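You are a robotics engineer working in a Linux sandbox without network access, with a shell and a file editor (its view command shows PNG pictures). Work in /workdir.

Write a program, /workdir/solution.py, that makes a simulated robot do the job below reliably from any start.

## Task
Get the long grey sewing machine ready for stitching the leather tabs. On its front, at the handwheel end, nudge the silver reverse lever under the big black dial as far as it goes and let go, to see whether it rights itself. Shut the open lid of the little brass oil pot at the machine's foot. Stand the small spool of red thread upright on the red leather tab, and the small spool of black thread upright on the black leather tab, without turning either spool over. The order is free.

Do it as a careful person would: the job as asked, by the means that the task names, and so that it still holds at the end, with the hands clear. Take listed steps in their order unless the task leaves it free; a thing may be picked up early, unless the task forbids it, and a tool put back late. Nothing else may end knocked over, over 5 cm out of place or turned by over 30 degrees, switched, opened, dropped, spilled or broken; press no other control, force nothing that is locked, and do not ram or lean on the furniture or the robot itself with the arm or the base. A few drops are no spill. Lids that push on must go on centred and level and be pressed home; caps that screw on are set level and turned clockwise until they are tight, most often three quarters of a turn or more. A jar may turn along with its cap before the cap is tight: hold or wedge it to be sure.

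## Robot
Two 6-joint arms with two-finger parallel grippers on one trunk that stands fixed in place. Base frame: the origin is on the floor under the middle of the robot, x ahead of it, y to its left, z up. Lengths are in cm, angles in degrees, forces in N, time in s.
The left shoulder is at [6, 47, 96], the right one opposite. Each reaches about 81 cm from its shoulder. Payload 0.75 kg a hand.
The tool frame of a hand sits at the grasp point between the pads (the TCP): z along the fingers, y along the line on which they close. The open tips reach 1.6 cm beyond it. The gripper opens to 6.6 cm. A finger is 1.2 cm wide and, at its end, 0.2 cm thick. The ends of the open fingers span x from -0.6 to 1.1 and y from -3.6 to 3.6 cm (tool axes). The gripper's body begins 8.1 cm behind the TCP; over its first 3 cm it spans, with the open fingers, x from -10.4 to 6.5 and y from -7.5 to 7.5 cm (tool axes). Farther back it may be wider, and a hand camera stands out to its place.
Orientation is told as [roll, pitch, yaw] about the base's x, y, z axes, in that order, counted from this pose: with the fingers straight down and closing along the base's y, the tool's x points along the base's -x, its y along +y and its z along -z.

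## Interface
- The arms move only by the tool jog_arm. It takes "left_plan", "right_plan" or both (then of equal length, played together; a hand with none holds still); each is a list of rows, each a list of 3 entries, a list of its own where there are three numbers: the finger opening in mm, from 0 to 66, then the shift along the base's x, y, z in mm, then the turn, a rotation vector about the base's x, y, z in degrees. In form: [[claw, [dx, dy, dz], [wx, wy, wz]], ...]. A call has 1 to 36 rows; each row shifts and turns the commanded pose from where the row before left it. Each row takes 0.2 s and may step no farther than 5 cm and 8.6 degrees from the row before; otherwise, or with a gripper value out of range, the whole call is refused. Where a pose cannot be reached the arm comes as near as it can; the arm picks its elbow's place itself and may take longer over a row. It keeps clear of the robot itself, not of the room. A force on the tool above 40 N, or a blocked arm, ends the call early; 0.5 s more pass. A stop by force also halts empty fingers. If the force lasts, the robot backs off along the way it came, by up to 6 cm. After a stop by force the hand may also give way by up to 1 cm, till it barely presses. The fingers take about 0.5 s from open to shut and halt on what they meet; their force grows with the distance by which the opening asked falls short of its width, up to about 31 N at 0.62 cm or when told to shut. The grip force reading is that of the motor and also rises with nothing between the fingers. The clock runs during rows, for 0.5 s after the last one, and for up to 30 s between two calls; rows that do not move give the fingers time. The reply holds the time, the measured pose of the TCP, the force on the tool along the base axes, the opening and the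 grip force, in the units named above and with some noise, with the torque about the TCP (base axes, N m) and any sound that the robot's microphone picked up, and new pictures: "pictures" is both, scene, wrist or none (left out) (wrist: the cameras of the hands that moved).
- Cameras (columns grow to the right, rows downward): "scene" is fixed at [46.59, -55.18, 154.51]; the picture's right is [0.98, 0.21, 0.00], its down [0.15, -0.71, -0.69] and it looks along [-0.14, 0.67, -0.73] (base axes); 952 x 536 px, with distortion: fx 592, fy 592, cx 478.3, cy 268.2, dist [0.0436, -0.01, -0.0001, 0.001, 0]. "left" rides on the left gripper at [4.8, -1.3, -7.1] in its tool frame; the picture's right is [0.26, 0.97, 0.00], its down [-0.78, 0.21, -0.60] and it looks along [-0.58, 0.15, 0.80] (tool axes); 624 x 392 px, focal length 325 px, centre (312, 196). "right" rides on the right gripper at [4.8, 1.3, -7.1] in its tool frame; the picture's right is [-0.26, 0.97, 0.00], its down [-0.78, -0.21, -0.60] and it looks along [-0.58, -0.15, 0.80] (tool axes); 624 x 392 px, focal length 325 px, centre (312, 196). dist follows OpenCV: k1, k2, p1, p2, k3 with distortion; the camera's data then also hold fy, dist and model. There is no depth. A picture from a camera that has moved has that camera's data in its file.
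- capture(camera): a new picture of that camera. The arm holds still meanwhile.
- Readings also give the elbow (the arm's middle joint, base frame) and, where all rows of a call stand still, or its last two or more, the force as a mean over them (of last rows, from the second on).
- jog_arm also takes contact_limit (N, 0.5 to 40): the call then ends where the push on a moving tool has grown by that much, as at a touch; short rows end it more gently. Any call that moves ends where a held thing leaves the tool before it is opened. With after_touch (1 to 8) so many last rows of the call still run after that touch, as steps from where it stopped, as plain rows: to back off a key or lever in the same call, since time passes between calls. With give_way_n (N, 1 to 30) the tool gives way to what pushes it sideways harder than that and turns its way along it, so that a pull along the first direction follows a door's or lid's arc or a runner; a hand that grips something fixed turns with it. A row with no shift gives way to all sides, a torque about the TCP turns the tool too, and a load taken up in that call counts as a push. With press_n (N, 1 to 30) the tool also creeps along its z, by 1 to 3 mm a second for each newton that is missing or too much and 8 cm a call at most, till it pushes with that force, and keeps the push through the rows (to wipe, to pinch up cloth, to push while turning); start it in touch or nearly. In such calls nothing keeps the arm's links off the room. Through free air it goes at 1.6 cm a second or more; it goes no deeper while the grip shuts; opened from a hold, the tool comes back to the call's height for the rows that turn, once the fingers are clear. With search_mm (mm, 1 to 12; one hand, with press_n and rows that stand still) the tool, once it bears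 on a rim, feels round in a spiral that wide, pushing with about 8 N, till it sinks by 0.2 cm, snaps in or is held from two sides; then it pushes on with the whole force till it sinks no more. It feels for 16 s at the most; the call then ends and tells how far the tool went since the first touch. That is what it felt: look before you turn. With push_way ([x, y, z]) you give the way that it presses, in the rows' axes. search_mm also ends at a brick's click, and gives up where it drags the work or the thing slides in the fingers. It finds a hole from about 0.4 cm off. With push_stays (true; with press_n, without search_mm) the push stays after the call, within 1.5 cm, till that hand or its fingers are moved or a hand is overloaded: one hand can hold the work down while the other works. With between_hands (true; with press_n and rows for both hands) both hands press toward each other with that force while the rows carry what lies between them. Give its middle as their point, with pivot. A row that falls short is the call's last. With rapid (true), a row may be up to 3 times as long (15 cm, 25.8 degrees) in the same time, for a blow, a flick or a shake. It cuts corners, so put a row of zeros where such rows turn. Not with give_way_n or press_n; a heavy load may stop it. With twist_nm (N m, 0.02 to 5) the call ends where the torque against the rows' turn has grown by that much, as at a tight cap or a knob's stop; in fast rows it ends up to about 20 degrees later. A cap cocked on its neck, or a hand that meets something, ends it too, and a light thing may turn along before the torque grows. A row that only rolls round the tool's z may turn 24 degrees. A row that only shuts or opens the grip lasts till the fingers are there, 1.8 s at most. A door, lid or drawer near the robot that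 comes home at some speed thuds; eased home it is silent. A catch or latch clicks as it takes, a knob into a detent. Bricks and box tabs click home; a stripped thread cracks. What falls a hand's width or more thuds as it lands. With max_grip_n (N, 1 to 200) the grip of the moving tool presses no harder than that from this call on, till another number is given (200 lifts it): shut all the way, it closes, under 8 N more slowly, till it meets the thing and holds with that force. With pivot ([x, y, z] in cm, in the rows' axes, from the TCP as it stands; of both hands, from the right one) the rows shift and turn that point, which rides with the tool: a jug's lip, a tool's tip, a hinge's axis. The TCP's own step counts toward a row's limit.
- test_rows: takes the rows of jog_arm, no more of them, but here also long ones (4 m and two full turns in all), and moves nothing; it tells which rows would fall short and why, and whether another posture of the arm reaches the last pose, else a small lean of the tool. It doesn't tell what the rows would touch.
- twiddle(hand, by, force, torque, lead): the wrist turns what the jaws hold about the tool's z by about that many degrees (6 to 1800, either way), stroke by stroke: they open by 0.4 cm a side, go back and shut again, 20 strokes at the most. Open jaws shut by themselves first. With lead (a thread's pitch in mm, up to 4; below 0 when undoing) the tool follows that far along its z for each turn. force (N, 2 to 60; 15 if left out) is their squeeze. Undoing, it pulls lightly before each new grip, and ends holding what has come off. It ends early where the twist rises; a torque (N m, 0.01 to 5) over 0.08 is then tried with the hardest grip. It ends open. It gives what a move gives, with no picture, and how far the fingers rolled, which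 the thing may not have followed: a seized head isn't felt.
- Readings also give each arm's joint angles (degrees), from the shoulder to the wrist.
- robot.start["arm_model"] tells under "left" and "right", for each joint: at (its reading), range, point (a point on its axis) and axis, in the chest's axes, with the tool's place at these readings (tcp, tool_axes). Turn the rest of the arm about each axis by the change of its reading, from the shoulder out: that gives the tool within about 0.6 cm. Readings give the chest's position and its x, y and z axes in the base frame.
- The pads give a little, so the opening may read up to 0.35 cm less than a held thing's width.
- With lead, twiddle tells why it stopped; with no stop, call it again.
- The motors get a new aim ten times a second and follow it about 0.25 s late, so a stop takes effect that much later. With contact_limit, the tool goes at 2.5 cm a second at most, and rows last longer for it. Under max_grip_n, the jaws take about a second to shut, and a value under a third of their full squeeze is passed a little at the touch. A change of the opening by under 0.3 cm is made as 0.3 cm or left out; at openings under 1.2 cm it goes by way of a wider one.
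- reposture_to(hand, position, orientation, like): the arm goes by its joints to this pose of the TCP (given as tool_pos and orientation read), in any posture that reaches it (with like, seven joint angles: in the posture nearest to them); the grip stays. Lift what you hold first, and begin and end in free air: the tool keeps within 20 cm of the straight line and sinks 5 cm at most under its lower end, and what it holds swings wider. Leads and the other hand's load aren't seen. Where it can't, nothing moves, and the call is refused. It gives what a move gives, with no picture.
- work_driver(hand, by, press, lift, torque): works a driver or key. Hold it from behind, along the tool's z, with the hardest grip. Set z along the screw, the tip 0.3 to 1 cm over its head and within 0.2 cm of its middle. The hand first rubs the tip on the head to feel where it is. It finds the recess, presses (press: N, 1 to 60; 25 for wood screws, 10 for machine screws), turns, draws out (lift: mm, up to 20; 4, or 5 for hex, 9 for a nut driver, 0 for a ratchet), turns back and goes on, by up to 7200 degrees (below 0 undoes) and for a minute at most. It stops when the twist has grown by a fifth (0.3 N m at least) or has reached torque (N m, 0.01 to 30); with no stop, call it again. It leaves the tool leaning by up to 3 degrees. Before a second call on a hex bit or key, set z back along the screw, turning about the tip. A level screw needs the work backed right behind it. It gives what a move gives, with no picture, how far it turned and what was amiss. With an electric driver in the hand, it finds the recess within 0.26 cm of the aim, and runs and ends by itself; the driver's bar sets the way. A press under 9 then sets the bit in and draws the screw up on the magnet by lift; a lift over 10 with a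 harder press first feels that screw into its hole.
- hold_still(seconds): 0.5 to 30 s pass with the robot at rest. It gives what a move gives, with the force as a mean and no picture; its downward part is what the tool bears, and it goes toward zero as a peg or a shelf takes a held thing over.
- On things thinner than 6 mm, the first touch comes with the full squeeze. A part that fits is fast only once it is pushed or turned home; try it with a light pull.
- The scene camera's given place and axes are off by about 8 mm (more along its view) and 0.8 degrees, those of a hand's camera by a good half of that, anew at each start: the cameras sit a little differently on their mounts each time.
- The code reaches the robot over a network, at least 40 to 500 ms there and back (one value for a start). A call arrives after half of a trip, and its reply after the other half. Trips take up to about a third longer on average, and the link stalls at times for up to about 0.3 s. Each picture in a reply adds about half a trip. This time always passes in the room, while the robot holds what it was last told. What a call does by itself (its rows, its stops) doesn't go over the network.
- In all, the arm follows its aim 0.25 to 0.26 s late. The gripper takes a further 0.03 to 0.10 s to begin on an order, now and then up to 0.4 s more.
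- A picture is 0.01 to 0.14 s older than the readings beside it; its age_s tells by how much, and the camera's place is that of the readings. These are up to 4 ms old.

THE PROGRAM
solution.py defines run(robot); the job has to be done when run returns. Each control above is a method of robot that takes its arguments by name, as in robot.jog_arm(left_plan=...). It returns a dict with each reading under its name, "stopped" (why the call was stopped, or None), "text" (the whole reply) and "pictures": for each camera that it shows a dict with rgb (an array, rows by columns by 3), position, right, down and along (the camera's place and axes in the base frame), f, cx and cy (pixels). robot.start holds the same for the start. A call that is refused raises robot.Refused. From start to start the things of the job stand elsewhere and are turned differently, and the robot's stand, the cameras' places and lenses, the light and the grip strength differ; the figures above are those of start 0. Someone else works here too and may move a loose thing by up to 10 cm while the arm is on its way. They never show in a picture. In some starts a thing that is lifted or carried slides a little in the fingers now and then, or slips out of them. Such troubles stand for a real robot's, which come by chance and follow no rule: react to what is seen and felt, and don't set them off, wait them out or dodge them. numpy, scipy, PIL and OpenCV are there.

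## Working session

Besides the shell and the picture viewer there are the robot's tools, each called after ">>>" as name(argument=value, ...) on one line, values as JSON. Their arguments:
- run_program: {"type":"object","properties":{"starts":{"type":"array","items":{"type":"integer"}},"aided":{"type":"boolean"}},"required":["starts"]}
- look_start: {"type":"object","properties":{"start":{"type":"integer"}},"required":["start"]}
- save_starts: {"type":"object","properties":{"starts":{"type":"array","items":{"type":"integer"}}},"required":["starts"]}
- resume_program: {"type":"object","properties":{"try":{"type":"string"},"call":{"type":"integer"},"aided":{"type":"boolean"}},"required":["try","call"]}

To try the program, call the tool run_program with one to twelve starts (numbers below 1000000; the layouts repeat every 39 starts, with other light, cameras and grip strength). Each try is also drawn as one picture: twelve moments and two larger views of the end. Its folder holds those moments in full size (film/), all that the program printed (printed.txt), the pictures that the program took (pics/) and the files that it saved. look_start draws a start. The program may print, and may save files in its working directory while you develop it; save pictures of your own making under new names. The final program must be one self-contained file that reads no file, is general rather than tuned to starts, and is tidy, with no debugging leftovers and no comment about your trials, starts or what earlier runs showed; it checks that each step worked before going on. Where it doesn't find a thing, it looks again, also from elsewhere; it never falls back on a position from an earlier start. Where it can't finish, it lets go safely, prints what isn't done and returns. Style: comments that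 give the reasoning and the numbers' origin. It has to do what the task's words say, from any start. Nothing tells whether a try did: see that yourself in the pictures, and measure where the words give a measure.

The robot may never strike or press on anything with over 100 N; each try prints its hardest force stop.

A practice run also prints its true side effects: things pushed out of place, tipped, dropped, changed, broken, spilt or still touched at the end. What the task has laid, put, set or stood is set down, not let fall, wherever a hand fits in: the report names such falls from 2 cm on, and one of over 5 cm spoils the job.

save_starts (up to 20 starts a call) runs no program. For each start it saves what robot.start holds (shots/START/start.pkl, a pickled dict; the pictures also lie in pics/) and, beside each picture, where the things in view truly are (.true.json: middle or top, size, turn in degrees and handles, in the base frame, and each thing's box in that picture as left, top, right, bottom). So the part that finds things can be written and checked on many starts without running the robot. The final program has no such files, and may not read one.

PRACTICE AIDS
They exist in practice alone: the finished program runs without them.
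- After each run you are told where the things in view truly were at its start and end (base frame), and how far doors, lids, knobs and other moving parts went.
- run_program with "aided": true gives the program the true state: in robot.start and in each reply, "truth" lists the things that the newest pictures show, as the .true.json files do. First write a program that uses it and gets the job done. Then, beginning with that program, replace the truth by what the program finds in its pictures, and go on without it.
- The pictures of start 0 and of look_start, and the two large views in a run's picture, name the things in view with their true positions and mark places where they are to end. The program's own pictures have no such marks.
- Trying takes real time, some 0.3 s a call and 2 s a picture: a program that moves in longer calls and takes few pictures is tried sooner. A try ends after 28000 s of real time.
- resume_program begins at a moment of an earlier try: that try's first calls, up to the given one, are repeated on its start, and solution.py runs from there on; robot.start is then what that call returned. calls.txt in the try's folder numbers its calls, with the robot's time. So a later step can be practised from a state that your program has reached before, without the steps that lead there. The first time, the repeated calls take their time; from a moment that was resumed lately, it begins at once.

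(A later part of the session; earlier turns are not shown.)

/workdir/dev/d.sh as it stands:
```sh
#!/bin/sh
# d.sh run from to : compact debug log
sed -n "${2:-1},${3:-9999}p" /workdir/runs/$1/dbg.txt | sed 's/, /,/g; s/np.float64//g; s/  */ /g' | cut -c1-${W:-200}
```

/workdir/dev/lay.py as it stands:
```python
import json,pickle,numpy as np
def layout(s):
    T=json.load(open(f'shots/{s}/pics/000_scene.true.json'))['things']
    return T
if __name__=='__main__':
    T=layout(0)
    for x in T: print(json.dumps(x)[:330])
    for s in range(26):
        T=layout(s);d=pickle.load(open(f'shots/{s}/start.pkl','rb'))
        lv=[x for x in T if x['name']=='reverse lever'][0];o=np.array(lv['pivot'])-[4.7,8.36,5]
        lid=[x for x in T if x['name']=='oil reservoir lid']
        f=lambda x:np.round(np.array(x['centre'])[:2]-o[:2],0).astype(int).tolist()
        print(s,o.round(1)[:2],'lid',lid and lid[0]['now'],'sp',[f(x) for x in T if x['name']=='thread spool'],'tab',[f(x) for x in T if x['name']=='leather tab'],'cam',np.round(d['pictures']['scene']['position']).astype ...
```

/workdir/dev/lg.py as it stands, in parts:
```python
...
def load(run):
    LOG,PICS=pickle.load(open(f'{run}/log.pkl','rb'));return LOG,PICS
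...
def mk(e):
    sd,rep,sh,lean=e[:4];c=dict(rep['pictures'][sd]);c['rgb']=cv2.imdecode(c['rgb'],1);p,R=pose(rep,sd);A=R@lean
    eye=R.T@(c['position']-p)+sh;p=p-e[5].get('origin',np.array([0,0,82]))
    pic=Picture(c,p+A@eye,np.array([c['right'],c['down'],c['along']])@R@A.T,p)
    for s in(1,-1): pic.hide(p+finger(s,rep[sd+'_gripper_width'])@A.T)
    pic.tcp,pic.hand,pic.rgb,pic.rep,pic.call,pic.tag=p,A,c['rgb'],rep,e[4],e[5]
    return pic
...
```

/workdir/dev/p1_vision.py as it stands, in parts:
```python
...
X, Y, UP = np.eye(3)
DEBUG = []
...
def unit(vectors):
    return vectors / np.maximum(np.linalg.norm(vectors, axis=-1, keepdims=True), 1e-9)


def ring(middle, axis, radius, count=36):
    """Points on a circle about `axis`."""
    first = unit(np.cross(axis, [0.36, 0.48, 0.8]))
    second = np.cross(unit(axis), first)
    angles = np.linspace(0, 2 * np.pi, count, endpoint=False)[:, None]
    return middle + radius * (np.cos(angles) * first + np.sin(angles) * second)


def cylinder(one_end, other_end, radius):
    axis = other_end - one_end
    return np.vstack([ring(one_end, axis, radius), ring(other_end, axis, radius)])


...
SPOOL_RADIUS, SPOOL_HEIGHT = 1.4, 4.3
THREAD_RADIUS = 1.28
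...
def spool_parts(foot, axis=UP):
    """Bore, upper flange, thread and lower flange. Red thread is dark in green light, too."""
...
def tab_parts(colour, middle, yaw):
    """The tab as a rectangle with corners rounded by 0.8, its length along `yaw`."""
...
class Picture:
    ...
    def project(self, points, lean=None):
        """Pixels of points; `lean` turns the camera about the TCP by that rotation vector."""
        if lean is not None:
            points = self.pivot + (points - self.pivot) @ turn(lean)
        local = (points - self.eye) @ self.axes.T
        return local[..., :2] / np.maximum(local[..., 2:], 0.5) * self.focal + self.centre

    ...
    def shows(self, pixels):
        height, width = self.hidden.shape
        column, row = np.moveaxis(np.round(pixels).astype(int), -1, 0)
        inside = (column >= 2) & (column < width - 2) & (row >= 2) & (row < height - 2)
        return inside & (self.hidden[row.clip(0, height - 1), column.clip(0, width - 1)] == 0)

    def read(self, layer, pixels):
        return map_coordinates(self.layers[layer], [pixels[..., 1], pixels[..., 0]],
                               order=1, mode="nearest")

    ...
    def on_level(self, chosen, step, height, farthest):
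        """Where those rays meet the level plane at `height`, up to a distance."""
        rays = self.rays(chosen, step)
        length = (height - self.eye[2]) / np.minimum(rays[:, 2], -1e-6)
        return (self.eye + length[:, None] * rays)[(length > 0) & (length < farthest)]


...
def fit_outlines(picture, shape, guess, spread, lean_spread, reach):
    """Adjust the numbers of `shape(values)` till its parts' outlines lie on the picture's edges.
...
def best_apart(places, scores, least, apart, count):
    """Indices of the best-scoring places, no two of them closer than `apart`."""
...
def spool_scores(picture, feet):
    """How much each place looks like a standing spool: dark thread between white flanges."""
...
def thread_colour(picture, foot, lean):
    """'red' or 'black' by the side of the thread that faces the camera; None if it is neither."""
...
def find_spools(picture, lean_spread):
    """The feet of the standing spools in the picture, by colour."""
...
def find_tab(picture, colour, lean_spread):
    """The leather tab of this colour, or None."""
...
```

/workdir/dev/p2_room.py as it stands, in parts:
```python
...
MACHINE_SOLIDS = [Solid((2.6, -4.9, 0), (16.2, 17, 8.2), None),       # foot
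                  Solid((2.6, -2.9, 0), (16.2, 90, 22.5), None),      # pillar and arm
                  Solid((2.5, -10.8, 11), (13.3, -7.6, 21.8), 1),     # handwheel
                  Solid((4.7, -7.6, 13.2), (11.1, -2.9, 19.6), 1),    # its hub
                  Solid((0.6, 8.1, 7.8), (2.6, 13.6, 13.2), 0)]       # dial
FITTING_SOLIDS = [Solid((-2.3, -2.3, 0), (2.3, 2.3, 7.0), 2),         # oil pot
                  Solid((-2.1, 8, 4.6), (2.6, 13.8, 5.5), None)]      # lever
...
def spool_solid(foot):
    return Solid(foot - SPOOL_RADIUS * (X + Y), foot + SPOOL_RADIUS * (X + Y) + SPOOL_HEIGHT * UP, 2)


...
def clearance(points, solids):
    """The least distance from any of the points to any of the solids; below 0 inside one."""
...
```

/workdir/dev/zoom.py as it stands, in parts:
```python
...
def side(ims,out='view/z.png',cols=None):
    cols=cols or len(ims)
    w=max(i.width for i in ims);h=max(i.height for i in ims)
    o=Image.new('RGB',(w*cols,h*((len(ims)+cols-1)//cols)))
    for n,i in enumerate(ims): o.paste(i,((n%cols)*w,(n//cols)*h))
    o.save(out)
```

>>> run_program(starts=[11,1,2,4,6,12], aided=true)

```text
start 11: the program ran to its end; ended at 203 s after 120 calls; force stops 0; side effects: none; picture: runs/010_start11/film.png
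truly, at the start (base frame, cm): reverse lever middle [57.8, 22.5, 87.1], turned to -0.0 degrees (shut 0.0, open 22.0); oil reservoir lid middle [58.3, 15.1, 91.2], turned to 110.0 degrees (shut 0.0, open 110.0); thread spool middle [55.8, -2.1, 84.1], turned -89.0 degrees; leather tab middle [42.3, -4.5, 82.1], turned 99.0 degrees; thread spool middle [53.9, -7.8, 84.1], turned 47.0 degrees; leather tab middle [37.0, 12.0, 82.3], turned -180.0 degrees; handwheel middle [66.2, 3.8, 98.4], turned to 0.0 degrees (shut 0.0, open 360.0); loose elastic cord middle [49.6, 69.2, 82.2]; loose elastic cord middle [49.4, 64.6, 82.1]; thread tension knob middle [60.6, 78.6, 96.7], turned to 120.0 degrees (shut 0.0, open 240.0); stitch length dial middle [59.8, 22.5, 92.5], turned to 60.0 degrees (shut 0.0, open 120.0)
truly, at the end (base frame, cm): reverse lever middle [57.8, 22.5, 87.1], turned to -0.0 degrees (shut 0.0, open 22.0); oil reservoir lid middle [58.3, 11.5, 88.6], turned to -0.0 degrees (shut 0.0, open 110.0); thread spool middle [42.4, -4.3, 84.4], turned -73.0 degrees; leather tab middle [42.3, -4.5, 82.1], turned 99.0 degrees; thread spool middle [37.1, 12.2, 84.6], turned 65.0 degrees; leather tab middle [37.0, 12.0, 82.3], turned 179.0 degrees; wound bobbin middle [67.2, 37.9, 105.0], turned 90.0 degrees; bobbin winder latch middle [68.7, 40.0, 105.0], turned to 0.0 degrees (shut 0.0, open 46.0); thin cord middle [58.2, 34.4, 82.7]; thin cord middle [58.4, 34.1, 82.7]; thin cord middle [58.2, 34.5, 82.4]; thin cord middle [58.3, 34.1, 82.4]; thin cord middle [58.3, 33.7, 82.2]; thin cord middle [58.5, 33.8, 82.4]; stitch length dial middle [59.8, 22.5, 92.5], turned to 60.0 degrees (shut 0.0, open 120.0); thin cord middle [58.5, 32.7, 82.6]
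truly, parts that move: reverse lever turns from 0 (shut) to 22 (open) degrees: -0 at the start, -0 to 22 on the way, -0 at the end; oil reservoir lid turns from 0 (shut) to 110 (open) degrees: 110 at the start, -0 to 110 on the way, -0 at the end; handwheel turns from 0 (shut) to 360 (open) degrees: 0 at the start, 0 to 0 on the way, 0 at the end; thread tension knob turns from 0 (shut) to 240 (open) degrees: 120 at the start, 120 to 120 on the way, 120 at the end; stitch length dial turns from 0 (shut) to 120 (open) degrees: 60 at the start, 60 to 60 on the way, 60 at the end; winder tension knob turns from 0 (shut) to 180 (open) degrees: 90 at the start, 90 to 90 on the way, 90 at the end; machine power switch turns from -12 (shut) to 12 (open) degrees: -12 at the start, -12 to -12 on the way, -12 at the end; bobbin winder latch turns from 0 (shut) to 46 (open) degrees: 0 at the start, 0 to 0 on the way, 0 at the end
The reverse lever went to its stop and was let go; it righted itself.
The oil pot is shut.
Both spools stand on their tabs.
The machine is ready.

start 1: the program ran to its end; ended at 218 s after 121 calls; force stops 0; side effects: none; picture: runs/010_start1/film.png
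truly, at the start (base frame, cm): reverse lever middle [62.8, 17.5, 87.1], turned to -0.0 degrees (shut 0.0, open 22.0); oil reservoir lid middle [63.3, 10.1, 91.2], turned to 110.0 degrees (shut 0.0, open 110.0); thread spool middle [52.3, -7.0, 84.1], turned -5.0 degrees; leather tab middle [50.0, -20.1, 82.1], turned 20.0 degrees; thread spool middle [47.1, 6.2, 84.1], turned -166.0 degrees; leather tab middle [42.0, 7.0, 82.3], turned -180.0 degrees; thread take-up lever middle [66.4, 77.1, 100.9], turned to 0.0 degrees (shut 0.0, open 45.0); thread tension knob middle [65.6, 73.6, 96.7], turned to 120.0 degrees (shut 0.0, open 240.0); loose elastic cord middle [54.6, 64.2, 82.2]; loose elastic cord middle [54.4, 59.6, 82.1]; foot pressure screw middle [71.9, 80.2, 106.7], turned to 120.0 degrees (shut 0.0, open 240.0)
truly, at the end (base frame, cm): reverse lever middle [62.8, 17.5, 87.1], turned to -0.0 degrees (shut 0.0, open 22.0); oil reservoir lid middle [63.3, 6.5, 88.6], turned to -0.0 degrees (shut 0.0, open 110.0); thread spool middle [50.1, -19.9, 84.4], turned -14.0 degrees; leather tab middle [50.0, -20.1, 82.1], turned 20.0 degrees; thread spool middle [42.0, 7.2, 84.6], turned -158.0 degrees; leather tab middle [42.1, 7.2, 82.3], turned 180.0 degrees; loose elastic cord middle [54.4, 59.6, 82.1]; loose elastic cord middle [54.6, 64.2, 82.2]; wound bobbin middle [72.2, 32.9, 105.0], turned 90.0 degrees
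truly, parts that move: reverse lever turns from 0 (shut) to 22 (open) degrees: -0 at the start, -0 to 22 on the way, -0 at the end; oil reservoir lid turns from 0 (shut) to 110 (open) degrees: 110 at the start, -0 to 110 on the way, -0 at the end; thread take-up lever turns from 0 (shut) to 45 (open) degrees: 0 at the start, 0 to 0 on the way, 0 at the end; thread tension knob turns from 0 (shut) to 240 (open) degrees: 120 at the start, 120 to 120 on the way, 120 at the end; foot pressure screw turns from 0 (shut) to 240 (open) degrees: 120 at the start, 120 to 120 on the way, 120 at the end; stitch length dial turns from 0 (shut) to 120 (open) degrees: 60 at the start, 60 to 60 on the way, 60 at the end; handwheel turns from 0 (shut) to 360 (open) degrees: 0 at the start, 0 to 0 on the way, 0 at the end; machine power switch turns from -12 (shut) to 12 (open) degrees: -12 at the start, -12 to -12 on the way, -12 at the end
The reverse lever went to its stop and was let go; it righted itself.
The oil pot is shut.
Both spools stand on their tabs.
The machine is ready.

start 2: the program ran to its end; ended at 174 s after 117 calls; force stops 0; side effects: none; picture: runs/010_start2/film.png
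truly, at the start (base frame, cm): reverse lever middle [57.8, 17.5, 87.1], turned to -0.0 degrees (shut 0.0, open 22.0); oil reservoir lid middle [58.3, 10.1, 91.2], turned to 110.0 degrees (shut 0.0, open 110.0); thread spool middle [56.6, -21.9, 84.1], turned 98.0 degrees; leather tab middle [38.2, -16.6, 82.1], turned -5.0 degrees; thread spool middle [53.9, -12.4, 84.1], turned -116.0 degrees; leather tab middle [37.0, 7.0, 82.3], turned -180.0 degrees; stitch length dial middle [59.8, 17.5, 92.5], turned to 60.0 degrees (shut 0.0, open 120.0); winder tension knob middle [69.6, 23.5, 107.7], turned to 90.0 degrees (shut 0.0, open 180.0); thin cord middle [59.2, 23.7, 82.8]; thin cord middle [59.1, 24.8, 83.0]; thin cord middle [58.8, 25.1, 82.7]; thin cord middle [59.1, 24.2, 82.7]; thin cord middle [58.9, 25.5, 82.9]; thin cord middle [59.3, 23.8, 82.7]; thin cord middle [58.6, 26.2, 82.8]; thin cord middle [58.7, 26.5, 82.9]
truly, at the end (base frame, cm): reverse lever middle [57.8, 17.5, 87.1], turned to -0.0 degrees (shut 0.0, open 22.0); oil reservoir lid middle [58.3, 6.5, 88.6], turned to -0.0 degrees (shut 0.0, open 110.0); thread spool middle [38.4, -16.4, 84.4], turned 116.0 degrees; leather tab middle [38.2, -16.6, 82.1], turned -5.0 degrees; thread spool middle [36.4, 6.9, 84.6], turned -97.0 degrees; leather tab middle [36.9, 6.9, 82.3], turned 180.0 degrees; loose elastic cord middle [49.4, 59.6, 82.1]; loose elastic cord middle [49.6, 64.2, 82.2]; wound bobbin middle [67.2, 32.9, 105.0], turned 90.0 degrees; bobbin winder latch middle [68.7, 35.0, 105.0], turned to 0.0 degrees (shut 0.0, open 46.0); thread tension knob middle [60.6, 73.6, 96.7], turned to 120.0 degrees (shut 0.0, open 240.0); thin cord middle [58.2, 29.4, 82.7]; thin cord middle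 [58.2, 29.5, 82.4]; thin cord middle [58.4, 29.1, 82.7]; thin cord middle [58.3, 29.1, 82.4]
truly, parts that move: reverse lever turns from 0 (shut) to 22 (open) degrees: -0 at the start, -0 to 22 on the way, -0 at the end; oil reservoir lid turns from 0 (shut) to 110 (open) degrees: 110 at the start, -0 to 110 on the way, -0 at the end; stitch length dial turns from 0 (shut) to 120 (open) degrees: 60 at the start, 60 to 60 on the way, 60 at the end; winder tension knob turns from 0 (shut) to 180 (open) degrees: 90 at the start, 90 to 90 on the way, 90 at the end; handwheel turns from 0 (shut) to 360 (open) degrees: 0 at the start, 0 to 0 on the way, 0 at the end; machine power switch turns from -12 (shut) to 12 (open) degrees: -12 at the start, -12 to -12 on the way, -12 at the end; bobbin winder latch turns from 0 (shut) to 46 (open) degrees: 0 at the start, 0 to 0 on the way, 0 at the end; thread tension knob turns from 0 (shut) to 240 (open) degrees: 120 at the start, 120 to 120 on the way, 120 at the end
The reverse lever went to its stop and was let go; it righted itself.
The oil pot is shut.
Both spools stand on their tabs.
The machine is ready.

start 4: the program ran to its end; ended at 180 s after 125 calls; force stops 0; side effects: none; picture: runs/010_start4/film.png
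truly, at the start (base frame, cm): reverse lever middle [52.8, 22.5, 87.1], turned to -0.0 degrees (shut 0.0, open 22.0); oil reservoir lid middle [53.3, 15.1, 91.2], turned to 110.0 degrees (shut 0.0, open 110.0); thread spool middle [47.1, -14.2, 84.1], turned -60.0 degrees; leather tab middle [33.2, -3.9, 82.1], turned -6.0 degrees; thread spool middle [46.0, -1.5, 84.1], turned 163.0 degrees; leather tab middle [32.0, 12.0, 82.3], turned -180.0 degrees; stitch length dial middle [54.8, 22.5, 92.5], turned to 60.0 degrees (shut 0.0, open 120.0); handwheel middle [61.2, 3.8, 98.4], turned to 0.0 degrees (shut 0.0, open 360.0); winder tension knob middle [64.6, 28.4, 107.7], turned to 90.0 degrees (shut 0.0, open 180.0); wound bobbin middle [62.2, 37.9, 105.0], turned 90.0 degrees; bobbin winder latch middle [63.7, 40.0, 105.0], turned to 0.0 degrees (shut 0.0, open 46.0); thin cord middle [54.2, 28.7, 82.8]; thin cord middle [54.1, 29.8, 83.0]; thin cord middle [53.9, 30.4, 82.9]; thin cord middle [54.1, 29.2, 82.7]; thin cord middle [53.8, 30.1, 82.7]
truly, at the end (base frame, cm): reverse lever middle [52.8, 22.5, 87.1], turned to -0.0 degrees (shut 0.0, open 22.0); oil reservoir lid middle [53.3, 11.5, 88.6], turned to -0.0 degrees (shut 0.0, open 110.0); thread spool middle [33.3, -3.6, 84.4], turned -41.0 degrees; leather tab middle [33.2, -3.9, 82.1], turned -6.0 degrees; thread spool middle [32.0, 12.0, 84.6], turned -177.0 degrees; leather tab middle [32.1, 12.1, 82.3], turned 179.0 degrees; thin cord middle [53.2, 34.4, 82.7]; winder tension knob middle [64.6, 28.4, 107.7], turned to 90.0 degrees (shut 0.0, open 180.0); thin cord middle [53.4, 34.1, 82.7]; thin cord middle [53.3, 34.4, 82.4]; thin cord middle [53.3, 34.1, 82.4]; thin cord middle [53.3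, 33.7, 82.2]; stitch length dial middle [54.8, 22.5, 92.5], turned to 60.0 degrees (shut 0.0, open 120.0); thin cord middle [53.5, 33.7, 82.4]; thin cord middle [53.6, 32.7, 82.6]; thin cord middle [53.7, 32.8, 82.5]
truly, parts that move: reverse lever turns from 0 (shut) to 22 (open) degrees: -0 at the start, -0 to 22 on the way, -0 at the end; oil reservoir lid turns from 0 (shut) to 110 (open) degrees: 110 at the start, -0 to 110 on the way, -0 at the end; stitch length dial turns from 0 (shut) to 120 (open) degrees: 60 at the start, 60 to 60 on the way, 60 at the end; handwheel turns from 0 (shut) to 360 (open) degrees: 0 at the start, 0 to 0 on the way, 0 at the end; winder tension knob turns from 0 (shut) to 180 (open) degrees: 90 at the start, 90 to 90 on the way, 90 at the end; bobbin winder latch turns from 0 (shut) to 46 (open) degrees: 0 at the start, 0 to 0 on the way, 0 at the end; machine power switch turns from -12 (shut) to 12 (open) degrees: -12 at the start, -12 to -12 on the way, -12 at the end
The reverse lever went to its stop and was let go; it righted itself.
The oil pot is shut.
Both spools stand on their tabs.
The machine is ready.

start 6: the program ran to its end; ended at 167 s after 118 calls; force stops 0; side effects: none; picture: runs/010_start6/film.png
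truly, at the start (base frame, cm): reverse lever middle [52.8, 7.5, 87.1], turned to -0.0 degrees (shut 0.0, open 22.0); oil reservoir lid middle [53.3, 0.1, 91.2], turned to 110.0 degrees (shut 0.0, open 110.0); thread spool middle [35.3, -15.4, 84.1], turned 155.0 degrees; leather tab middle [37.9, -27.0, 82.1], turned 77.0 degrees; thread spool middle [48.4, -5.0, 84.1], turned 172.0 degrees; leather tab middle [32.0, -3.0, 82.3], turned -180.0 degrees; thread take-up lever middle [56.4, 67.1, 100.9], turned to 0.0 degrees (shut 0.0, open 45.0); thread tension knob middle [55.6, 63.6, 96.7], turned to 120.0 degrees (shut 0.0, open 240.0); foot pressure screw middle [61.9, 70.2, 106.7], turned to 120.0 degrees (shut 0.0, open 240.0); air valve ball middle [36.9, 83.2, 82.0], slid to -0.0 (shut 0.0, open 0.2); loose elastic cord middle [44.6, 54.2, 82.2]; air valve ball middle [47.3, 52.5, 82.0], slid to -0.0 (shut 0.0, open 0.2); loose elastic cord middle [44.4, 49.6, 82.1]; presser foot lifter middle [65.5, 68.4, 92.2], turned to 49.6 degrees (shut 0.0, open 50.0); presser foot middle [63.1, 71.6, 85.8], slid to 0.79 (shut 0.0, open 1.1); handwheel middle [61.2, -11.2, 98.4], turned to 0.0 degrees (shut 0.0, open 360.0)
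truly, at the end (base frame, cm): reverse lever middle [52.8, 7.5, 87.1], turned to -0.0 degrees (shut 0.0, open 22.0); oil reservoir lid middle [53.3, -3.5, 88.6], turned to -0.0 degrees (shut 0.0, open 110.0); thread spool middle [38.4, -26.9, 84.4], turned 141.0 degrees; leather tab middle [37.9, -27.0, 82.1], turned 77.0 degrees; thread spool middle [32.5, -2.1, 84.6], turned -149.0 degrees; leather tab middle [32.2, -2.9, 82.3], turned 179.0 degrees; loose elastic cord middle [44.4, 49.6, 82.1]; loose elastic cord middle [44.6, 54.2, 82.2]; thread tension knob middle [55.6, 63.6, 96.7], turned to 120.0 degrees (shut 0.0, open 240.0); thread take-up lever middle [56.4, 67.1, 100.9], turned to 0.0 degrees (shut 0.0, open 45.0); foot pressure screw middle [61.9, 70.2, 106.7], turned to 120.0 degrees (shut 0.0, open 240.0); wound bobbin middle [62.2, 22.9, 105.0], turned 90.0 degrees; bobbin winder latch middle [63.7, 25.0, 105.0], turned to 0.0 degrees (shut 0.0, open 46.0)
truly, parts that move: reverse lever turns from 0 (shut) to 22 (open) degrees: -0 at the start, -0 to 22 on the way, -0 at the end; oil reservoir lid turns from 0 (shut) to 110 (open) degrees: 110 at the start, -0 to 110 on the way, -0 at the end; thread take-up lever turns from 0 (shut) to 45 (open) degrees: 0 at the start, 0 to 0 on the way, 0 at the end; thread tension knob turns from 0 (shut) to 240 (open) degrees: 120 at the start, 120 to 120 on the way, 120 at the end; foot pressure screw turns from 0 (shut) to 240 (open) degrees: 120 at the start, 120 to 120 on the way, 120 at the end; air valve ball slides from 0 (shut) to 2 (open) mm: -0 at the start, -0 to -0 on the way, -0 at the end; presser foot lifter turns from 0 (shut) to 50 (open) degrees: 49.6 at the start, 49.6 to 49.6 on the way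, 49.6 at the end; presser foot slides from 0 (shut) to 11 (open) mm: 7.9 at the start, 7.9 to 7.9 on the way, 7.9 at the end
The reverse lever went to its stop and was let go; it righted itself.
The oil pot is shut.
Both spools stand on their tabs.
The machine is ready.

start 12: the program ran to its end; ended at 237 s after 150 calls; force stops 0; side effects: none; picture: runs/010_start12/film.png
truly, at the start (base frame, cm): reverse lever middle [62.8, 17.5, 87.1], turned to -0.0 degrees (shut 0.0, open 22.0); oil reservoir lid middle [63.3, 10.1, 91.2], turned to 110.0 degrees (shut 0.0, open 110.0); thread spool middle [62.1, -12.5, 84.1], turned 17.0 degrees; leather tab middle [45.4, -19.4, 82.1], turned -17.0 degrees; thread spool middle [55.4, -5.5, 84.1], turned 39.0 degrees; leather tab middle [42.0, 7.0, 82.3], turned -180.0 degrees; thread tension knob middle [65.6, 73.6, 96.7], turned to 120.0 degrees (shut 0.0, open 240.0); loose elastic cord middle [54.6, 64.2, 82.2]; loose elastic cord middle [54.4, 59.6, 82.1]
truly, at the end (base frame, cm): reverse lever middle [62.8, 17.5, 87.1], turned to -0.0 degrees (shut 0.0, open 22.0); oil reservoir lid middle [63.3, 6.5, 88.6], turned to -0.0 degrees (shut 0.0, open 110.0); thread spool middle [65.2, -20.8, 84.1], turned 19.0 degrees; leather tab middle [45.4, -19.4, 82.1], turned -17.0 degrees; thread spool middle [41.5, 6.8, 84.6], turned 55.0 degrees; leather tab middle [42.0, 7.1, 82.3], turned -180.0 degrees; loose elastic cord middle [54.4, 59.6, 82.1]; loose elastic cord middle [54.6, 64.2, 82.2]; wound bobbin middle [72.2, 32.9, 105.0], turned 90.0 degrees
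truly, parts that move: reverse lever turns from 0 (shut) to 22 (open) degrees: -0 at the start, -0 to 22 on the way, -0 at the end; oil reservoir lid turns from 0 (shut) to 110 (open) degrees: 110 at the start, -0 to 110 on the way, -0 at the end; thread tension knob turns from 0 (shut) to 240 (open) degrees: 120 at the start, 120 to 120 on the way, 120 at the end; stitch length dial turns from 0 (shut) to 120 (open) degrees: 60 at the start, 60 to 60 on the way, 60 at the end; handwheel turns from 0 (shut) to 360 (open) degrees: 0 at the start, 0 to 0 on the way, 0 at the end; machine power switch turns from -12 (shut) to 12 (open) degrees: -12 at the start, -12 to -12 on the way, -12 at the end; winder tension knob turns from 0 (shut) to 180 (open) degrees: 90 at the start, 90 to 90 on the way, 90 at the end
The reverse lever went to its stop and was let go; it righted itself.
Trouble: the lid does not look shut.
Trouble: the lid does not look shut.
Trouble: the lid does not look shut.
Trouble: the red spool is not where it was.
Trouble: the black tab is not where it was.
Trouble: the black tab is not where it was.
Trouble: the black tab is not where it was.
Trouble: the black tab is not where it was.
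Trouble: the black tab is not where it was.
Trouble: the black tab is not where it was.
Trouble: the black tab is not where it was.
Not done: the oil pot is not shut; the spools do not both stand on their tabs.
```

```bash
cd /workdir && grep -vE "^  (jog|route)" runs/010_start12/dbg.txt | sed 's/, /,/g; s/np.float64//g' | cut -c1-170 | sed -n '1,200p' | grep -vE "^(stance|back_off|look_at left)" | head -90; python3 dev/lg.py 010_start12
```

```text
left camera [0.39,-0.42,0.46] 0.84
right camera [0.14,-0.44,-0.39] 0.76
left camera [0.38,-0.41,0.48] 0.94
M left [65.1,5.95,83.92] [65.1,5.95,83.92] [-3.32,0.02,1.56] [1.0,1.0] [0.81,1.0]
M left [63.43,5.01,83.35] [-1.68,-0.94,-0.57] [-0.6,-0.92,1.98] [1.0,1.0] [0.73,0.95]
M left [63.3,5.32,82.95] [-0.13,0.31,-0.4] [-0.02,0.45,0.43] [0.98,1.0] [0.73,0.97]
M left [62.96,5.47,82.6] [-0.34,0.15,-0.34] [0.01,-0.0,0.0] [1.0] [0.8]
tips [-1.18,11.89,6.6]
tips [-1.02,11.84,3.14] True 20.23
M left [62.97,5.52,82.59] [0.01,0.05,-0.01] [0.01,0.0,0.0] [1.0] [0.83]
swing 0 0.95
M left [62.97,5.35,82.69] [0.0,-0.18,0.1] [0.18,1.33,0.6] [0.77,1.0] [0.84,0.95]
open lid looks shut False [0.59,0.73,0.04,1.0]
tips [-0.42,6.27,10.23]
tips [-0.18,-1.03,7.96] 34.34
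M left [63.81,6.32,82.69] [0.84,0.97,-0.0] [0.52,-0.24,0.38] [1.0,0.59] [0.72,0.71]
lid looks shut False [1.0,0.05,1.0,0.9]
TROUBLE the lid does not look shut
M left [63.12,5.28,82.34] [-0.68,-1.04,-0.35] [2.18,1.74,-1.31] [0.83,1.0] [0.58,0.98]
open lid looks shut False [0.47,-0.01,1.0,1.0]
tips [-0.4,6.2,10.28]
tips [-0.24,-1.05,7.96] 33.2
M left [63.31,6.09,82.3] [0.18,0.8,-0.04] [-1.58,-0.22,0.89] [1.0,0.59] [0.66,0.61]
lid looks shut False [1.0,0.02,1.0,0.86]
TROUBLE the lid does not look shut
M left [62.9,5.27,82.12] [-0.4,-0.81,-0.18] [1.84,1.71,-0.09] [0.84,1.0] [0.69,0.98]
open lid looks shut False [0.5,-0.01,1.0,0.73]
tips [-0.58,6.1,10.2]
tips [0.08,-1.47,7.41] 21.13
M left [63.22,6.23,82.07] [0.32,0.96,-0.05] [-2.16,-0.82,1.38] [1.0,0.59] [0.73,0.74]
lid looks shut False [1.0,0.01,1.0,0.65]
TROUBLE the lid does not look shut
look_at right [0,8,9] 30 [3.0,13.4,37.7,45.0]
right camera [0.21,-0.44,-0.43] 0.83
M right [63.0,7.17,83.33] [-2.1,1.22,-0.59] [2.09,-0.88,0.04] [1.0,1.0] [0.81,0.93]
right camera [0.21,-0.44,-0.43] 0.83
look_at right [-8,-12,3] 32 [2.8,19.9,50.6,10.0]
right camera [0.17,-0.4,-0.43] 0.71
search {} {}
look_at right [-19,-3,3] 32 [3.0,24.2,64.6,10.0]
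right camera [0.19,-0.41,-0.41] 1.0
search {'red': [-0.8,-18.3,-1.2]} {'black': [-21.2,1.1,0.1,90.0]}
look_at right [-12,-25,3] 32 [3.0,28.9,43.9,10.0]
search {'red': [-0.0,-17.7,-0.4],'black': [-6.6,-10.3,-0.5]} {'black': [-21.2,1.1,0.1,90.0],'red': [-16.9,-25.1,-0.6,73.4]}
look_at right [-21.25,1.07,3.11] 22 [3.0,16.4,65.0,25.0]
tab black [-21.25,1.07,0.11,89.99] [-21.13,0.35,-0.03,89.76]
PLAN black right [3.0,3.3,41.0,40.0] [3.0,14.4,56.7,40.0]
spool black [-6.62,-10.31,-0.54] [-6.86,-12.07,-1.34]
spool black [-6.86,-12.07,-1.34] [-7.28,-12.45,-1.09]
spool black [-7.28,-12.45,-1.09] [-7.42,-12.67,-1.18]
miss [0.33,0.04,-0.02]
held [2.37,-0.01,2.27] [2.21,0.0,2.38] [-3.33,-3.69] [0.12,0.81,0.7,0.82]
held [2.21,0.0,2.38] [2.14,-0.02,2.4] [-1.94,-4.28] [0.19,0.92,0.68,0.9]
tab [-21.13,0.35,-0.03,89.76] [-21.23,-0.26,-0.22,87.59]
down [-21.06,0.03,2.43] 1.49 True
rest [0.05,0.15,-0.53]
look_at right [-21.23,-0.26,2.78] 22 [2.2,9.8,62.3,10.0]
tab black [-21.23,-0.26,-0.22,87.59] [-21.09,0.82,-0.26,90.16]
spool black [-21.14,-0.03,-0.0] [-21.48,0.93,-1.18]
INSPECT black [0.11,0.38,-0.91]
look_at right [-16.89,-25.07,2.37] 22 [3.0,23.5,42.2,10.0]
tab red [-16.89,-25.07,-0.63,73.41] [-17.23,-25.7,-0.99,72.71]
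PLAN red right [2.9,4.7,32.6,35.0] [2.8,19.7,20.6,35.0]
spool red [-0.8,-18.28,-1.16] [-0.23,-19.18,-1.16]
spool red [-0.23,-19.18,-1.16] [2.58,-28.04,-1.38]
TROUBLE the red spool is not where it was
look_at right [-0.23,-19.18,3.0] 32 [2.2,18.3,40.0,10.0]
search {'red': [2.6,-26.9,-1.0]} {'black': [-21.1,0.8,-0.3,90.2],'red': [-17.2,-25.7,-1.0,72.7]}
look_at right [-21.09,0.82,2.74] 22 [3.0,10.4,64.7,25.0]
tab black [-21.09,0.82,-0.26,90.16] None
TROUBLE the black tab is not where it was
look_at right [-21.09,0.82,3.0] 32 [2.5,20.6,67.9,10.0]
search {'black': [-22.0,1.1,-0.9]} {'red': [-17.2,-25.7,-1.0,72.7],'black': [-21.1,1.3,0.1,90.1]}
look_at right [-21.13,1.34,3.06] 22 [3.0,10.3,65.0,25.0]
tab black [-21.13,1.34,0.06,90.05] None
TROUBLE the black tab is not where it was
look_at right [-21.13,1.34,3.0] 32 [2.4,20.3,68.1,10.0]
search {} {'red': [-17.2,-25.7,-1.0,72.7]}
look_at right [-8,-12,3] 32 [2.8,20.0,50.6,10.0]
search {'red': [2.3,-26.7,-1.1]} {'red': [-17.2,-25.7,-1.0,72.7]}
look_at right [-19,-3,3] 32 [3.0,22.0,64.7,10.0]
search {'black': [-21.9,1.2,-0.7]} {'red': [-17.2,-25.7,-1.0,72.7],'black': [-21.1,1.1,0.1,89.9]}
look_at right [-21.09,1.14,3.11] 22 [3.0,10.4,64.9,25.0]
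tab black [-21.09,1.14,0.11,89.85] None
TROUBLE the black tab is not where it was
look_at right [-21.09,1.14,3.0] 32 [2.4,20.4,68.0,10.0]
search {} {'red': [-17.2,-25.7,-1.0,72.7],'black': [-21.1,1.3,0.0,90.3]}
look_at right [-21.14,1.35,3.03] 22 [3.0,10.3,65.0,25.0]
tab black [-21.14,1.35,0.03,90.3] None
TROUBLE the black tab is not where it was
[(0, -1, None), (1, 0, None), (2, 3, 'findmachine'), (3, 5, 'sight'), (4, 7, 'sight'), (5, 9, 'lever'), (6, 27, 'lever'), (7, 29, 'sight'), (8, 37, 'lid'), (9, 39, 'sight'), (10, 48, 'lid'), (11, 50, 'sight'), (12, 63, 'lid'), (13, 66, 'sight'), (14, 68, 'search'), (15, 70, 'search'), (16, 72, 'search'), (17, 74, 'tab'), (18, 76, 'spool'), (19, 78, 'spool'), (20, 80, 'spool'), (21, 82, 'held'), (22, 92, 'over'), (23, 109, 'inspect'), (24, 111, 'tab'), (25, 113, 'spool'), (26, 115, 'spool'), (27, 119, 'search'), (28, 121, 'tab'), (29, 123, 'search'), (30, 125, 'tab'), (31, 127, 'search'), (32, 129, 'search'), (33, 131, 'search'), (34, 133, 'tab'), (35, 135, 'search'), (36, 137, 'tab'), (37, 139, 'search'), (38, 141, 'tab'), (39, 143, 'search'), (40, 145, 'tab'), (41, 147, 'search'), (42, 149, 'tab')]
```

```bash
cd /workdir && python3 dev/lg.py 010_start12 29 37 39 68 70 109 121 123 127; W=200 sh dev/d.sh 010_start12 | sed -n '/^open lid/,/^lid looks/p' | head -14
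```

```text
open lid looks shut False [0.59,0.73,0.04,1.0]
stance [2.2,2.8,-12.4,48.0]
 jog l 30 t 42.8 tcp [-11.02,9.8,10.45] lag [0.04,-0.07,1.83] rot [-2,-1,-1] F [14,-13,-3] w 0.0 j [-44,27,54] rev=-0.0 oil=110.0 sp[-1.2,-19.1,2.1]t0 sp[-7.9,-12.1,2.1]t0
 jog l 31 t 44.5 tcp [-5.23,6.54,12.22] lag [0.4,-0.04,0.41] rot [-1,0,0] F [-16,15,-1] w 0.0 j [-40,35,50] rev=-0.0 oil=110.0 sp[-1.2,-19.1,2.1]t0 sp[-7.9,-12.1,2.1]t0
 jog l 32 t 46.2 tcp [-1.35,6.44,11.57] lag [0.34,-0.0,0.49] rot [-1,0,0] F [-20,15,-2] w 0.0 j [-35,37,42] rev=-0.0 oil=110.0 sp[-1.2,-19.1,2.1]t0 sp[-7.9,-12.1,2.1]t0
tips [-0.42,6.27,10.23]
 jog l 33 t 51.2 tcp [-1.11,-0.86,9.3] lag [0.12,-0.17,0.64] rot [-1,0,0] F [-24,24,-2] w 0.0 j [-34,47,41] rev=-0.0 oil=15.0 sp[-1.2,-19.1,2.1]t0 sp[-7.9,-12.1,2.1]t0
tips [-0.18,-1.03,7.96] 34.34
back_off [-0.25,0.05,0.97]
 jog l 34 t 53.5 tcp [-3.08,-0.46,14.76] lag [-0.05,0.04,3.77] rot [-3,-2,-1] F [-3,2,-9] w 0.0 j [-31,56,37] rev=-0.0 oil=10.9 sp[-1.2,-19.1,2.1]t0 sp[-7.9,-12.1,2.1]t0
 jog l 35 t 54.7 tcp [-3.12,-0.44,15.2] lag [-0.01,0.02,3.33] rot [-3,-2,-1] F [-3,6,-9] w 6.6 j [-31,56,37] rev=-0.0 oil=10.9 sp[-1.2,-19.1,2.1]t0 sp[-7.9,-12.1,2.1]t0
look_at left [0,5,8] 26 [3.0,13.5,-23.4,35.0]
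 route [0.0,0.0,0.0] 0.0 [3.78,0.44]
 jog l 36 t 56.5 tcp [-15.17,8.07,14.45] lag [0.02,0.39,1.73] rot [-2,-1,-1] F [14,-15,1] w 6.6 j [-19,44,26] rev=-0.0 oil=10.9 sp[-1.2,-19.1,2.1]t0 sp[-7.9,-12.1,2.1]t0
```

View /workdir/view/z.png

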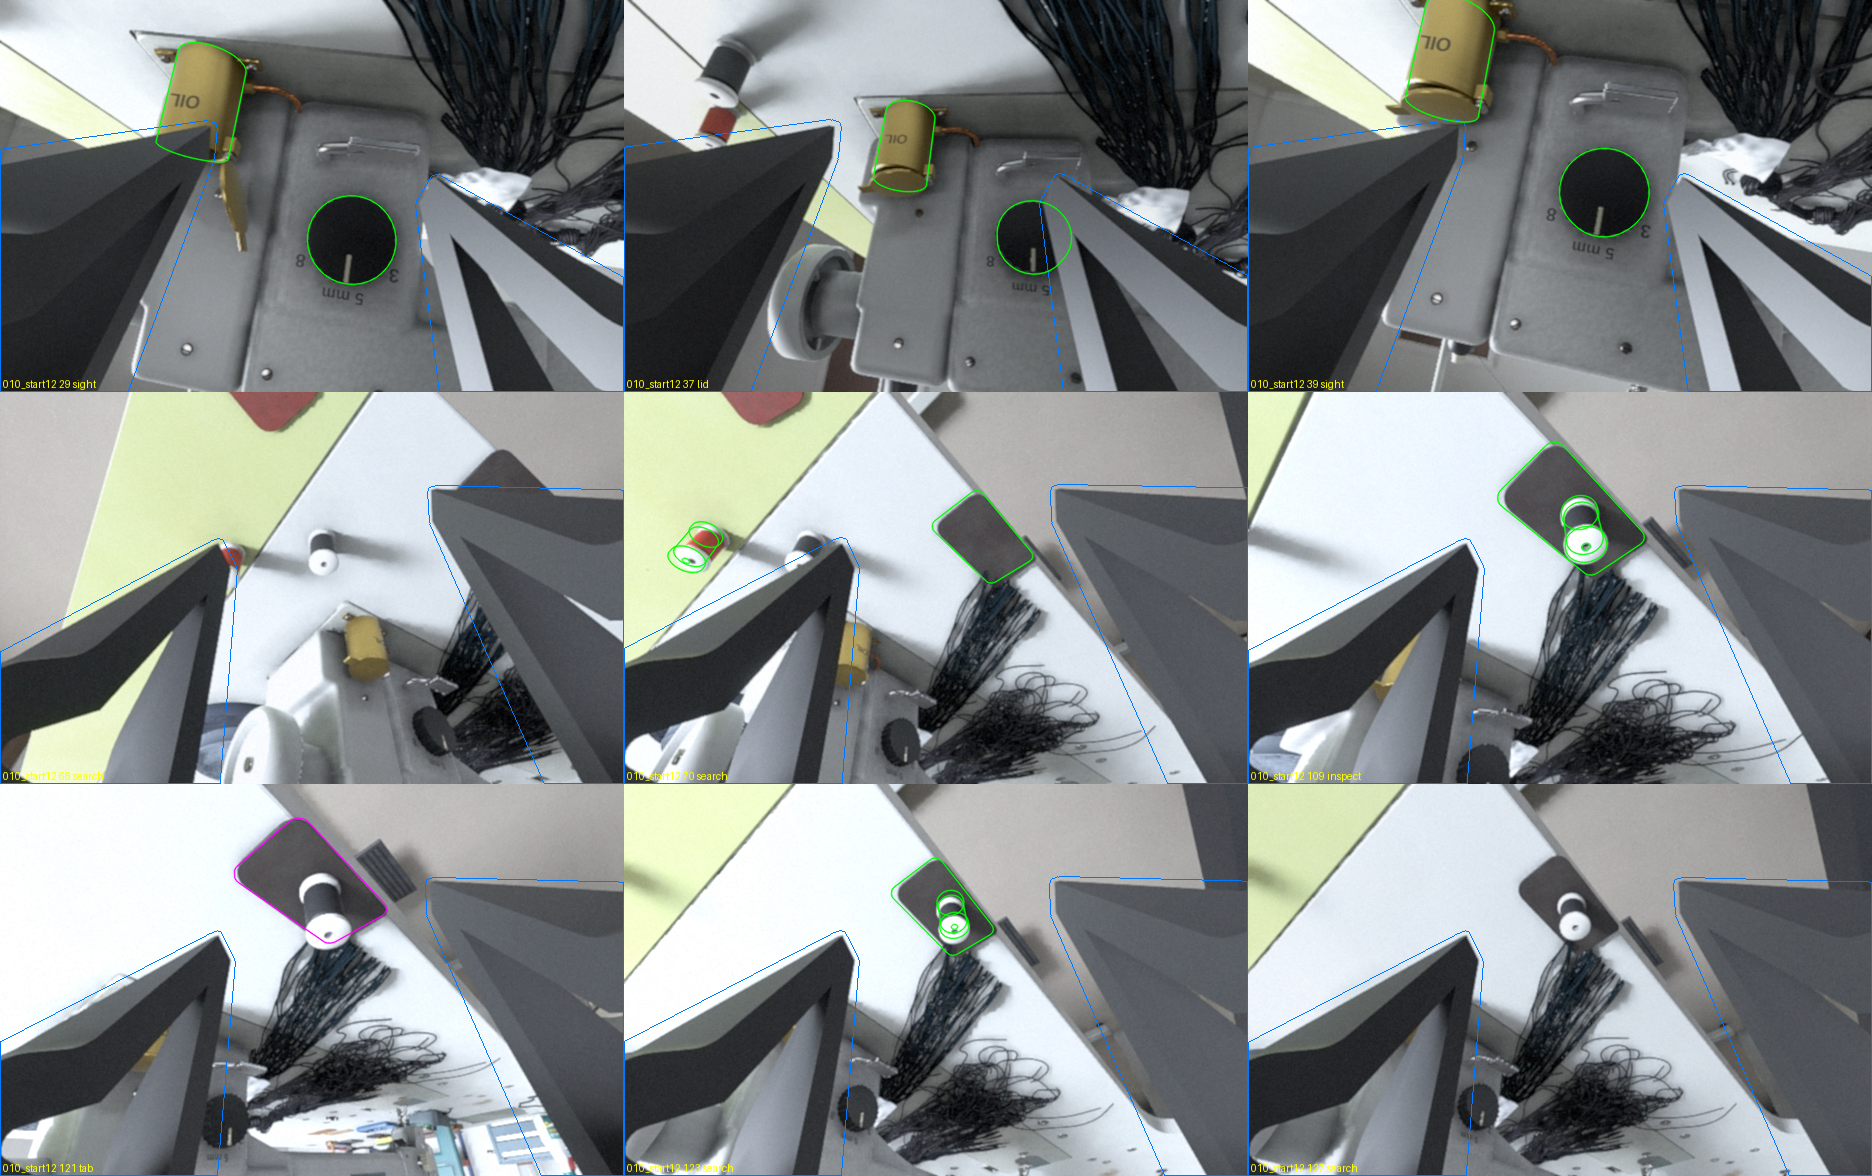

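```bash
cd /workdir && cat > dev/ev.py <<'E'
"""Offline: misses and false finds of spools and tabs over all logged pictures."""
exec(open('dev/lg.py').read().split("if __name__")[0])
import glob,multiprocessing as mp
from lay import layout
def truths(run,L):
    """per call: latest true spool and tab places by colour (machine frame)"""
    s=int(run.split('start')[1])%39;T=layout(s)
    o=np.array([x for x in T if x['name']=='reverse lever'][0]['pivot'])-[4.7,8.36,5]
    cur={n:[np.array(x['centre'])-o for x in T if x['name']==n] for n in('thread spool','leather tab')};out=[]
    for sd,r in L:
        for n in cur:
            seen=[np.array(x['centre'])-o for x in r.get('truth',[]) if x['name']==n]
            if len(seen)==2: cur[n]=seen
            elif len(seen)==1:
                c=list(cur[n]);c[int(np.argmin([np.linalg.norm(seen[0]-q) for q in c]))]=seen[0];cur[n]=c
        out.append(dict(cur))
    return out
SOL=MACHINE_SOLIDS+FITTING_SOLIDS
def one(a):
    run,i,e,t=a;p=mk(e);res=[]
    DEBUG.clear();f=find_spools(p,1.5);d=[x for x in DEBUG]
    for k,c in enumerate(('red','black')):
        foot=t['thread spool'][k]-2.15*UP
        out=cylinder(foot,foot+SPOOL_HEIGHT*UP,SPOOL_RADIUS+.8)
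        vis=np.linalg.norm(foot-p.eye)<42 and p.shows(p.project(out)).all() and clearance(np.linspace(p.eye,foot+UP,30),SOL+[spool_solid(t['thread spool'][1-k]-2.15*UP)])>1.4
        if c in f: res.append(('spool',c,'ok' if np.linalg.norm((f[c]-foot)[:2])<4 else 'FALSE',run,i,np.round(f[c]-foot,1).tolist()))
        elif vis: res.append(('spool',c,'MISS',run,i,[(x[0],x[1].round(2).tolist(),x[2].round(1).tolist()) for x in d]))
        DEBUG.clear();tab=find_tab(p,c,1.5);m=t['leather tab'][k]
        vis=np.linalg.norm(m-p.eye)<48 and p.shows(p.project(ring(m,UP,6.5))).all()
        if tab: res.append(('tab',c,'ok' if np.linalg.norm((tab.middle-m)[:2])<4 else 'FALSE',run,i,np.round(tab.middle-m,1).tolist()))
        elif vis: res.append(('tab',c,'MISS',run,i,[np.round(x[1:],2).tolist() for x in DEBUG]))
    return res
def jobs(pats,kinds=('search','tab','inspect')):
    J=[]
    for run in sorted(sum([glob.glob('runs/'+q) for q in pats],[])):
        L,P=load(run)
        if 'truth' not in L[0][1]: continue
        T=truths(run,L)
        J+=[(run[5:],e[4],e,T[e[4]+1]) for e in P if e[5].get('kind') in kinds]
    return J
if __name__=='__main__':
    J=jobs(sys.argv[1:] or ['00[89]*','0[1-9]*'])
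    with mp.Pool(8) as pool: R=sum(pool.map(one,J),[])
    from collections import Counter
    print(len(J),sorted(Counter(r[:3] for r in R).items()))
    for r in R:
        if r[2]!='ok': print(*r)
E
nproc; time OMP_NUM_THREADS=1 python3 dev/ev.py | cut -c1-220
```

```text
2
141 [(('spool', 'black', 'MISS'), 7), (('spool', 'black', 'ok'), 84), (('spool', 'red', 'MISS'), 3), (('spool', 'red', 'ok'), 63), (('tab', 'black', 'MISS'), 9), (('tab', 'black', 'ok'), 62), (('tab', 'red', 'ok'), 54)]
spool red MISS 008_start5 93 [('red', [0.0, 0.2, 0.29, 0.05], [1.0, 1.0, 1.0, 1.0]), ('red', [0.0, 0.05, 0.21, 0.0], [1.0, 1.0, 1.0, 1.0]), ('red', [0.0, 0.24, 0.13, 0.19], [1.0, 0.7, 1.0, 1.0])]
spool red MISS 009_start8 85 [('black', [1.0, 0.95, 1.0, 0.75], [1.0, 1.0, 1.0, 1.0]), ('red', [0.0, 0.38, 0.21, 0.05], [1.0, 1.0, 1.0, 1.0]), ('red', [0.0, 0.18, 0.21, 0.0], [1.0, 1.0, 1.0, 1.0])]
tab black MISS 010_start1 50 [[-0.12, -1.67, 0.26, 0.67, 1.0]]
spool red MISS 010_start11 117 [('red', [0.12, 0.19, 0.14, 0.05], [1.0, 1.0, 1.0, 1.0]), ('red', [0.0, 0.17, 0.1, 0.0], [1.0, 1.0, 1.0, 1.0]), ('black', [0.5, 0.73, 0.2, 0.11], [1.0, 0.7, 0.6, 0.7])]
spool black MISS 010_start12 68 [('red', [0.0, 0.0, 0.92, 0.5], [0.0, 0.2, 0.6, 0.7]), ('red', [0.0, 0.17, 0.0, 0.0], [1.0, 1.0, 0.4, 0.4]), ('red', [0.0, 0.12, 0.05, 0.0], [1.0, 1.0, 1.0, 1.0]), ('black', [0.75, 0.13, 0
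spool black MISS 010_start12 109 [('black', [0.0, 0.22, 0.17, 0.1], [1.0, 1.0, 1.0, 1.0])]
tab black MISS 010_start12 121 []
tab black MISS 010_start12 125 []
spool black MISS 010_start12 127 []
tab black MISS 010_start12 127 [[-0.12, -1.67, 0.21, 0.69, 1.0], [0.03, -1.2, 0.05, 0.89, 1.0], [-0.08, -2.0, 0.17, 0.63, 1.0]]
tab black MISS 010_start12 133 []
spool black MISS 010_start12 135 []
tab black MISS 010_start12 137 [[-0.07, -1.79, 0.24, 0.6, 1.0]]
spool black MISS 010_start12 139 []
tab black MISS 010_start12 141 []
spool black MISS 010_start12 143 []
tab black MISS 010_start12 145 []
spool black MISS 010_start12 147 []
tab black MISS 010_start12 149 []
real	0m23.845s
user	0m44.944s
sys	0m1.604s
```

```bash
cd /workdir && cat > dev/z11.py <<'E'
exec(open('dev/ev.py').read().split("if __name__")[0])
ims=[]
for run,call,col in [('008_start5',93,0),('009_start8',85,0),('010_start11',117,0),('010_start12',68,1),('010_start12',109,1),('010_start12',127,1),('010_start12',121,1),('010_start1',50,1)]:
    L,P=load('runs/'+run);T=truths(run,L);e=[e for e in P if e[4]==call][0];p=mk(e);t=T[call+1]
    foot=t['thread spool'][col]-2.15*UP
    sides = p.on_level(p.layers["light"] < 0.6, 2, 2.0, 45)
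    feet = sides - 2.0 * UP - THREAD_RADIUS * unit((p.eye - sides) * [1, 1, 0])
    sc=spool_scores(p,feet);near=np.linalg.norm((feet-foot)[:,:2],axis=1)<4
    k=np.ma.filled(sc,-9)*1.;k[~near]=-9;b=k.argmax()
    fit=fit_outlines(p,spool_parts,feet[b],[2,2,.8],1.5,.6)
    print(run,call,'score',round(k[b],2),'top',np.round([sc[i] for i in best_apart(feet,sc,.5,2,8)],2),(feet[b]-foot).round(1),thread_colour(p,feet[b],None),fit.values.round(1),fit.matched.round(2))
    im=p.rgb.copy();c=p.project(feet[b]+2*UP).astype(int)
    im=cv2.resize(cv2.getRectSubPix(im,(150,120),tuple(map(float,c))),None,fx=3,fy=3,interpolation=cv2.INTER_CUBIC)
    for parts,lean,colr in((spool_parts(feet[b]),None,(255,0,255)),(spool_parts(fit.values),fit.lean,(0,255,0))):
        for pt in parts:
            uv=(p.project(pt.points,lean)-c+[74.5,59.5]+.5)*3-.5;cv2.polylines(im,[cv2.convexHull((uv*16).astype('i4'))],True,colr,1,cv2.LINE_AA,4)
    ims.append(Image.fromarray(im))
    if call==121:
        m=t['leather tab'][1];fit = fit_outlines(p, lambda values: tab_parts('black', values[:3], values[3]),np.r_[-21.09,.82,-.26,90], [2, 2, 0.6, 15], 1, 1.2);print(fit)
side(ims,cols=4)
E
python3 dev/z11.py
```

```text
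Traceback (most recent call last):
  File "/workdir/dev/z11.py", line 1, in <module>
    exec(open('dev/ev.py').read().split("if __name__")[0])
    ~~~~^^^^^^^^^^^^^^^^^^^^^^^^^^^^^^^^^^^^^^^^^^^^^^^^^^
  File "<string>", line 2
    exec(open('dev/lg.py').read().split("
                                        ^
SyntaxError: unterminated string literal (detected at line 2)
```

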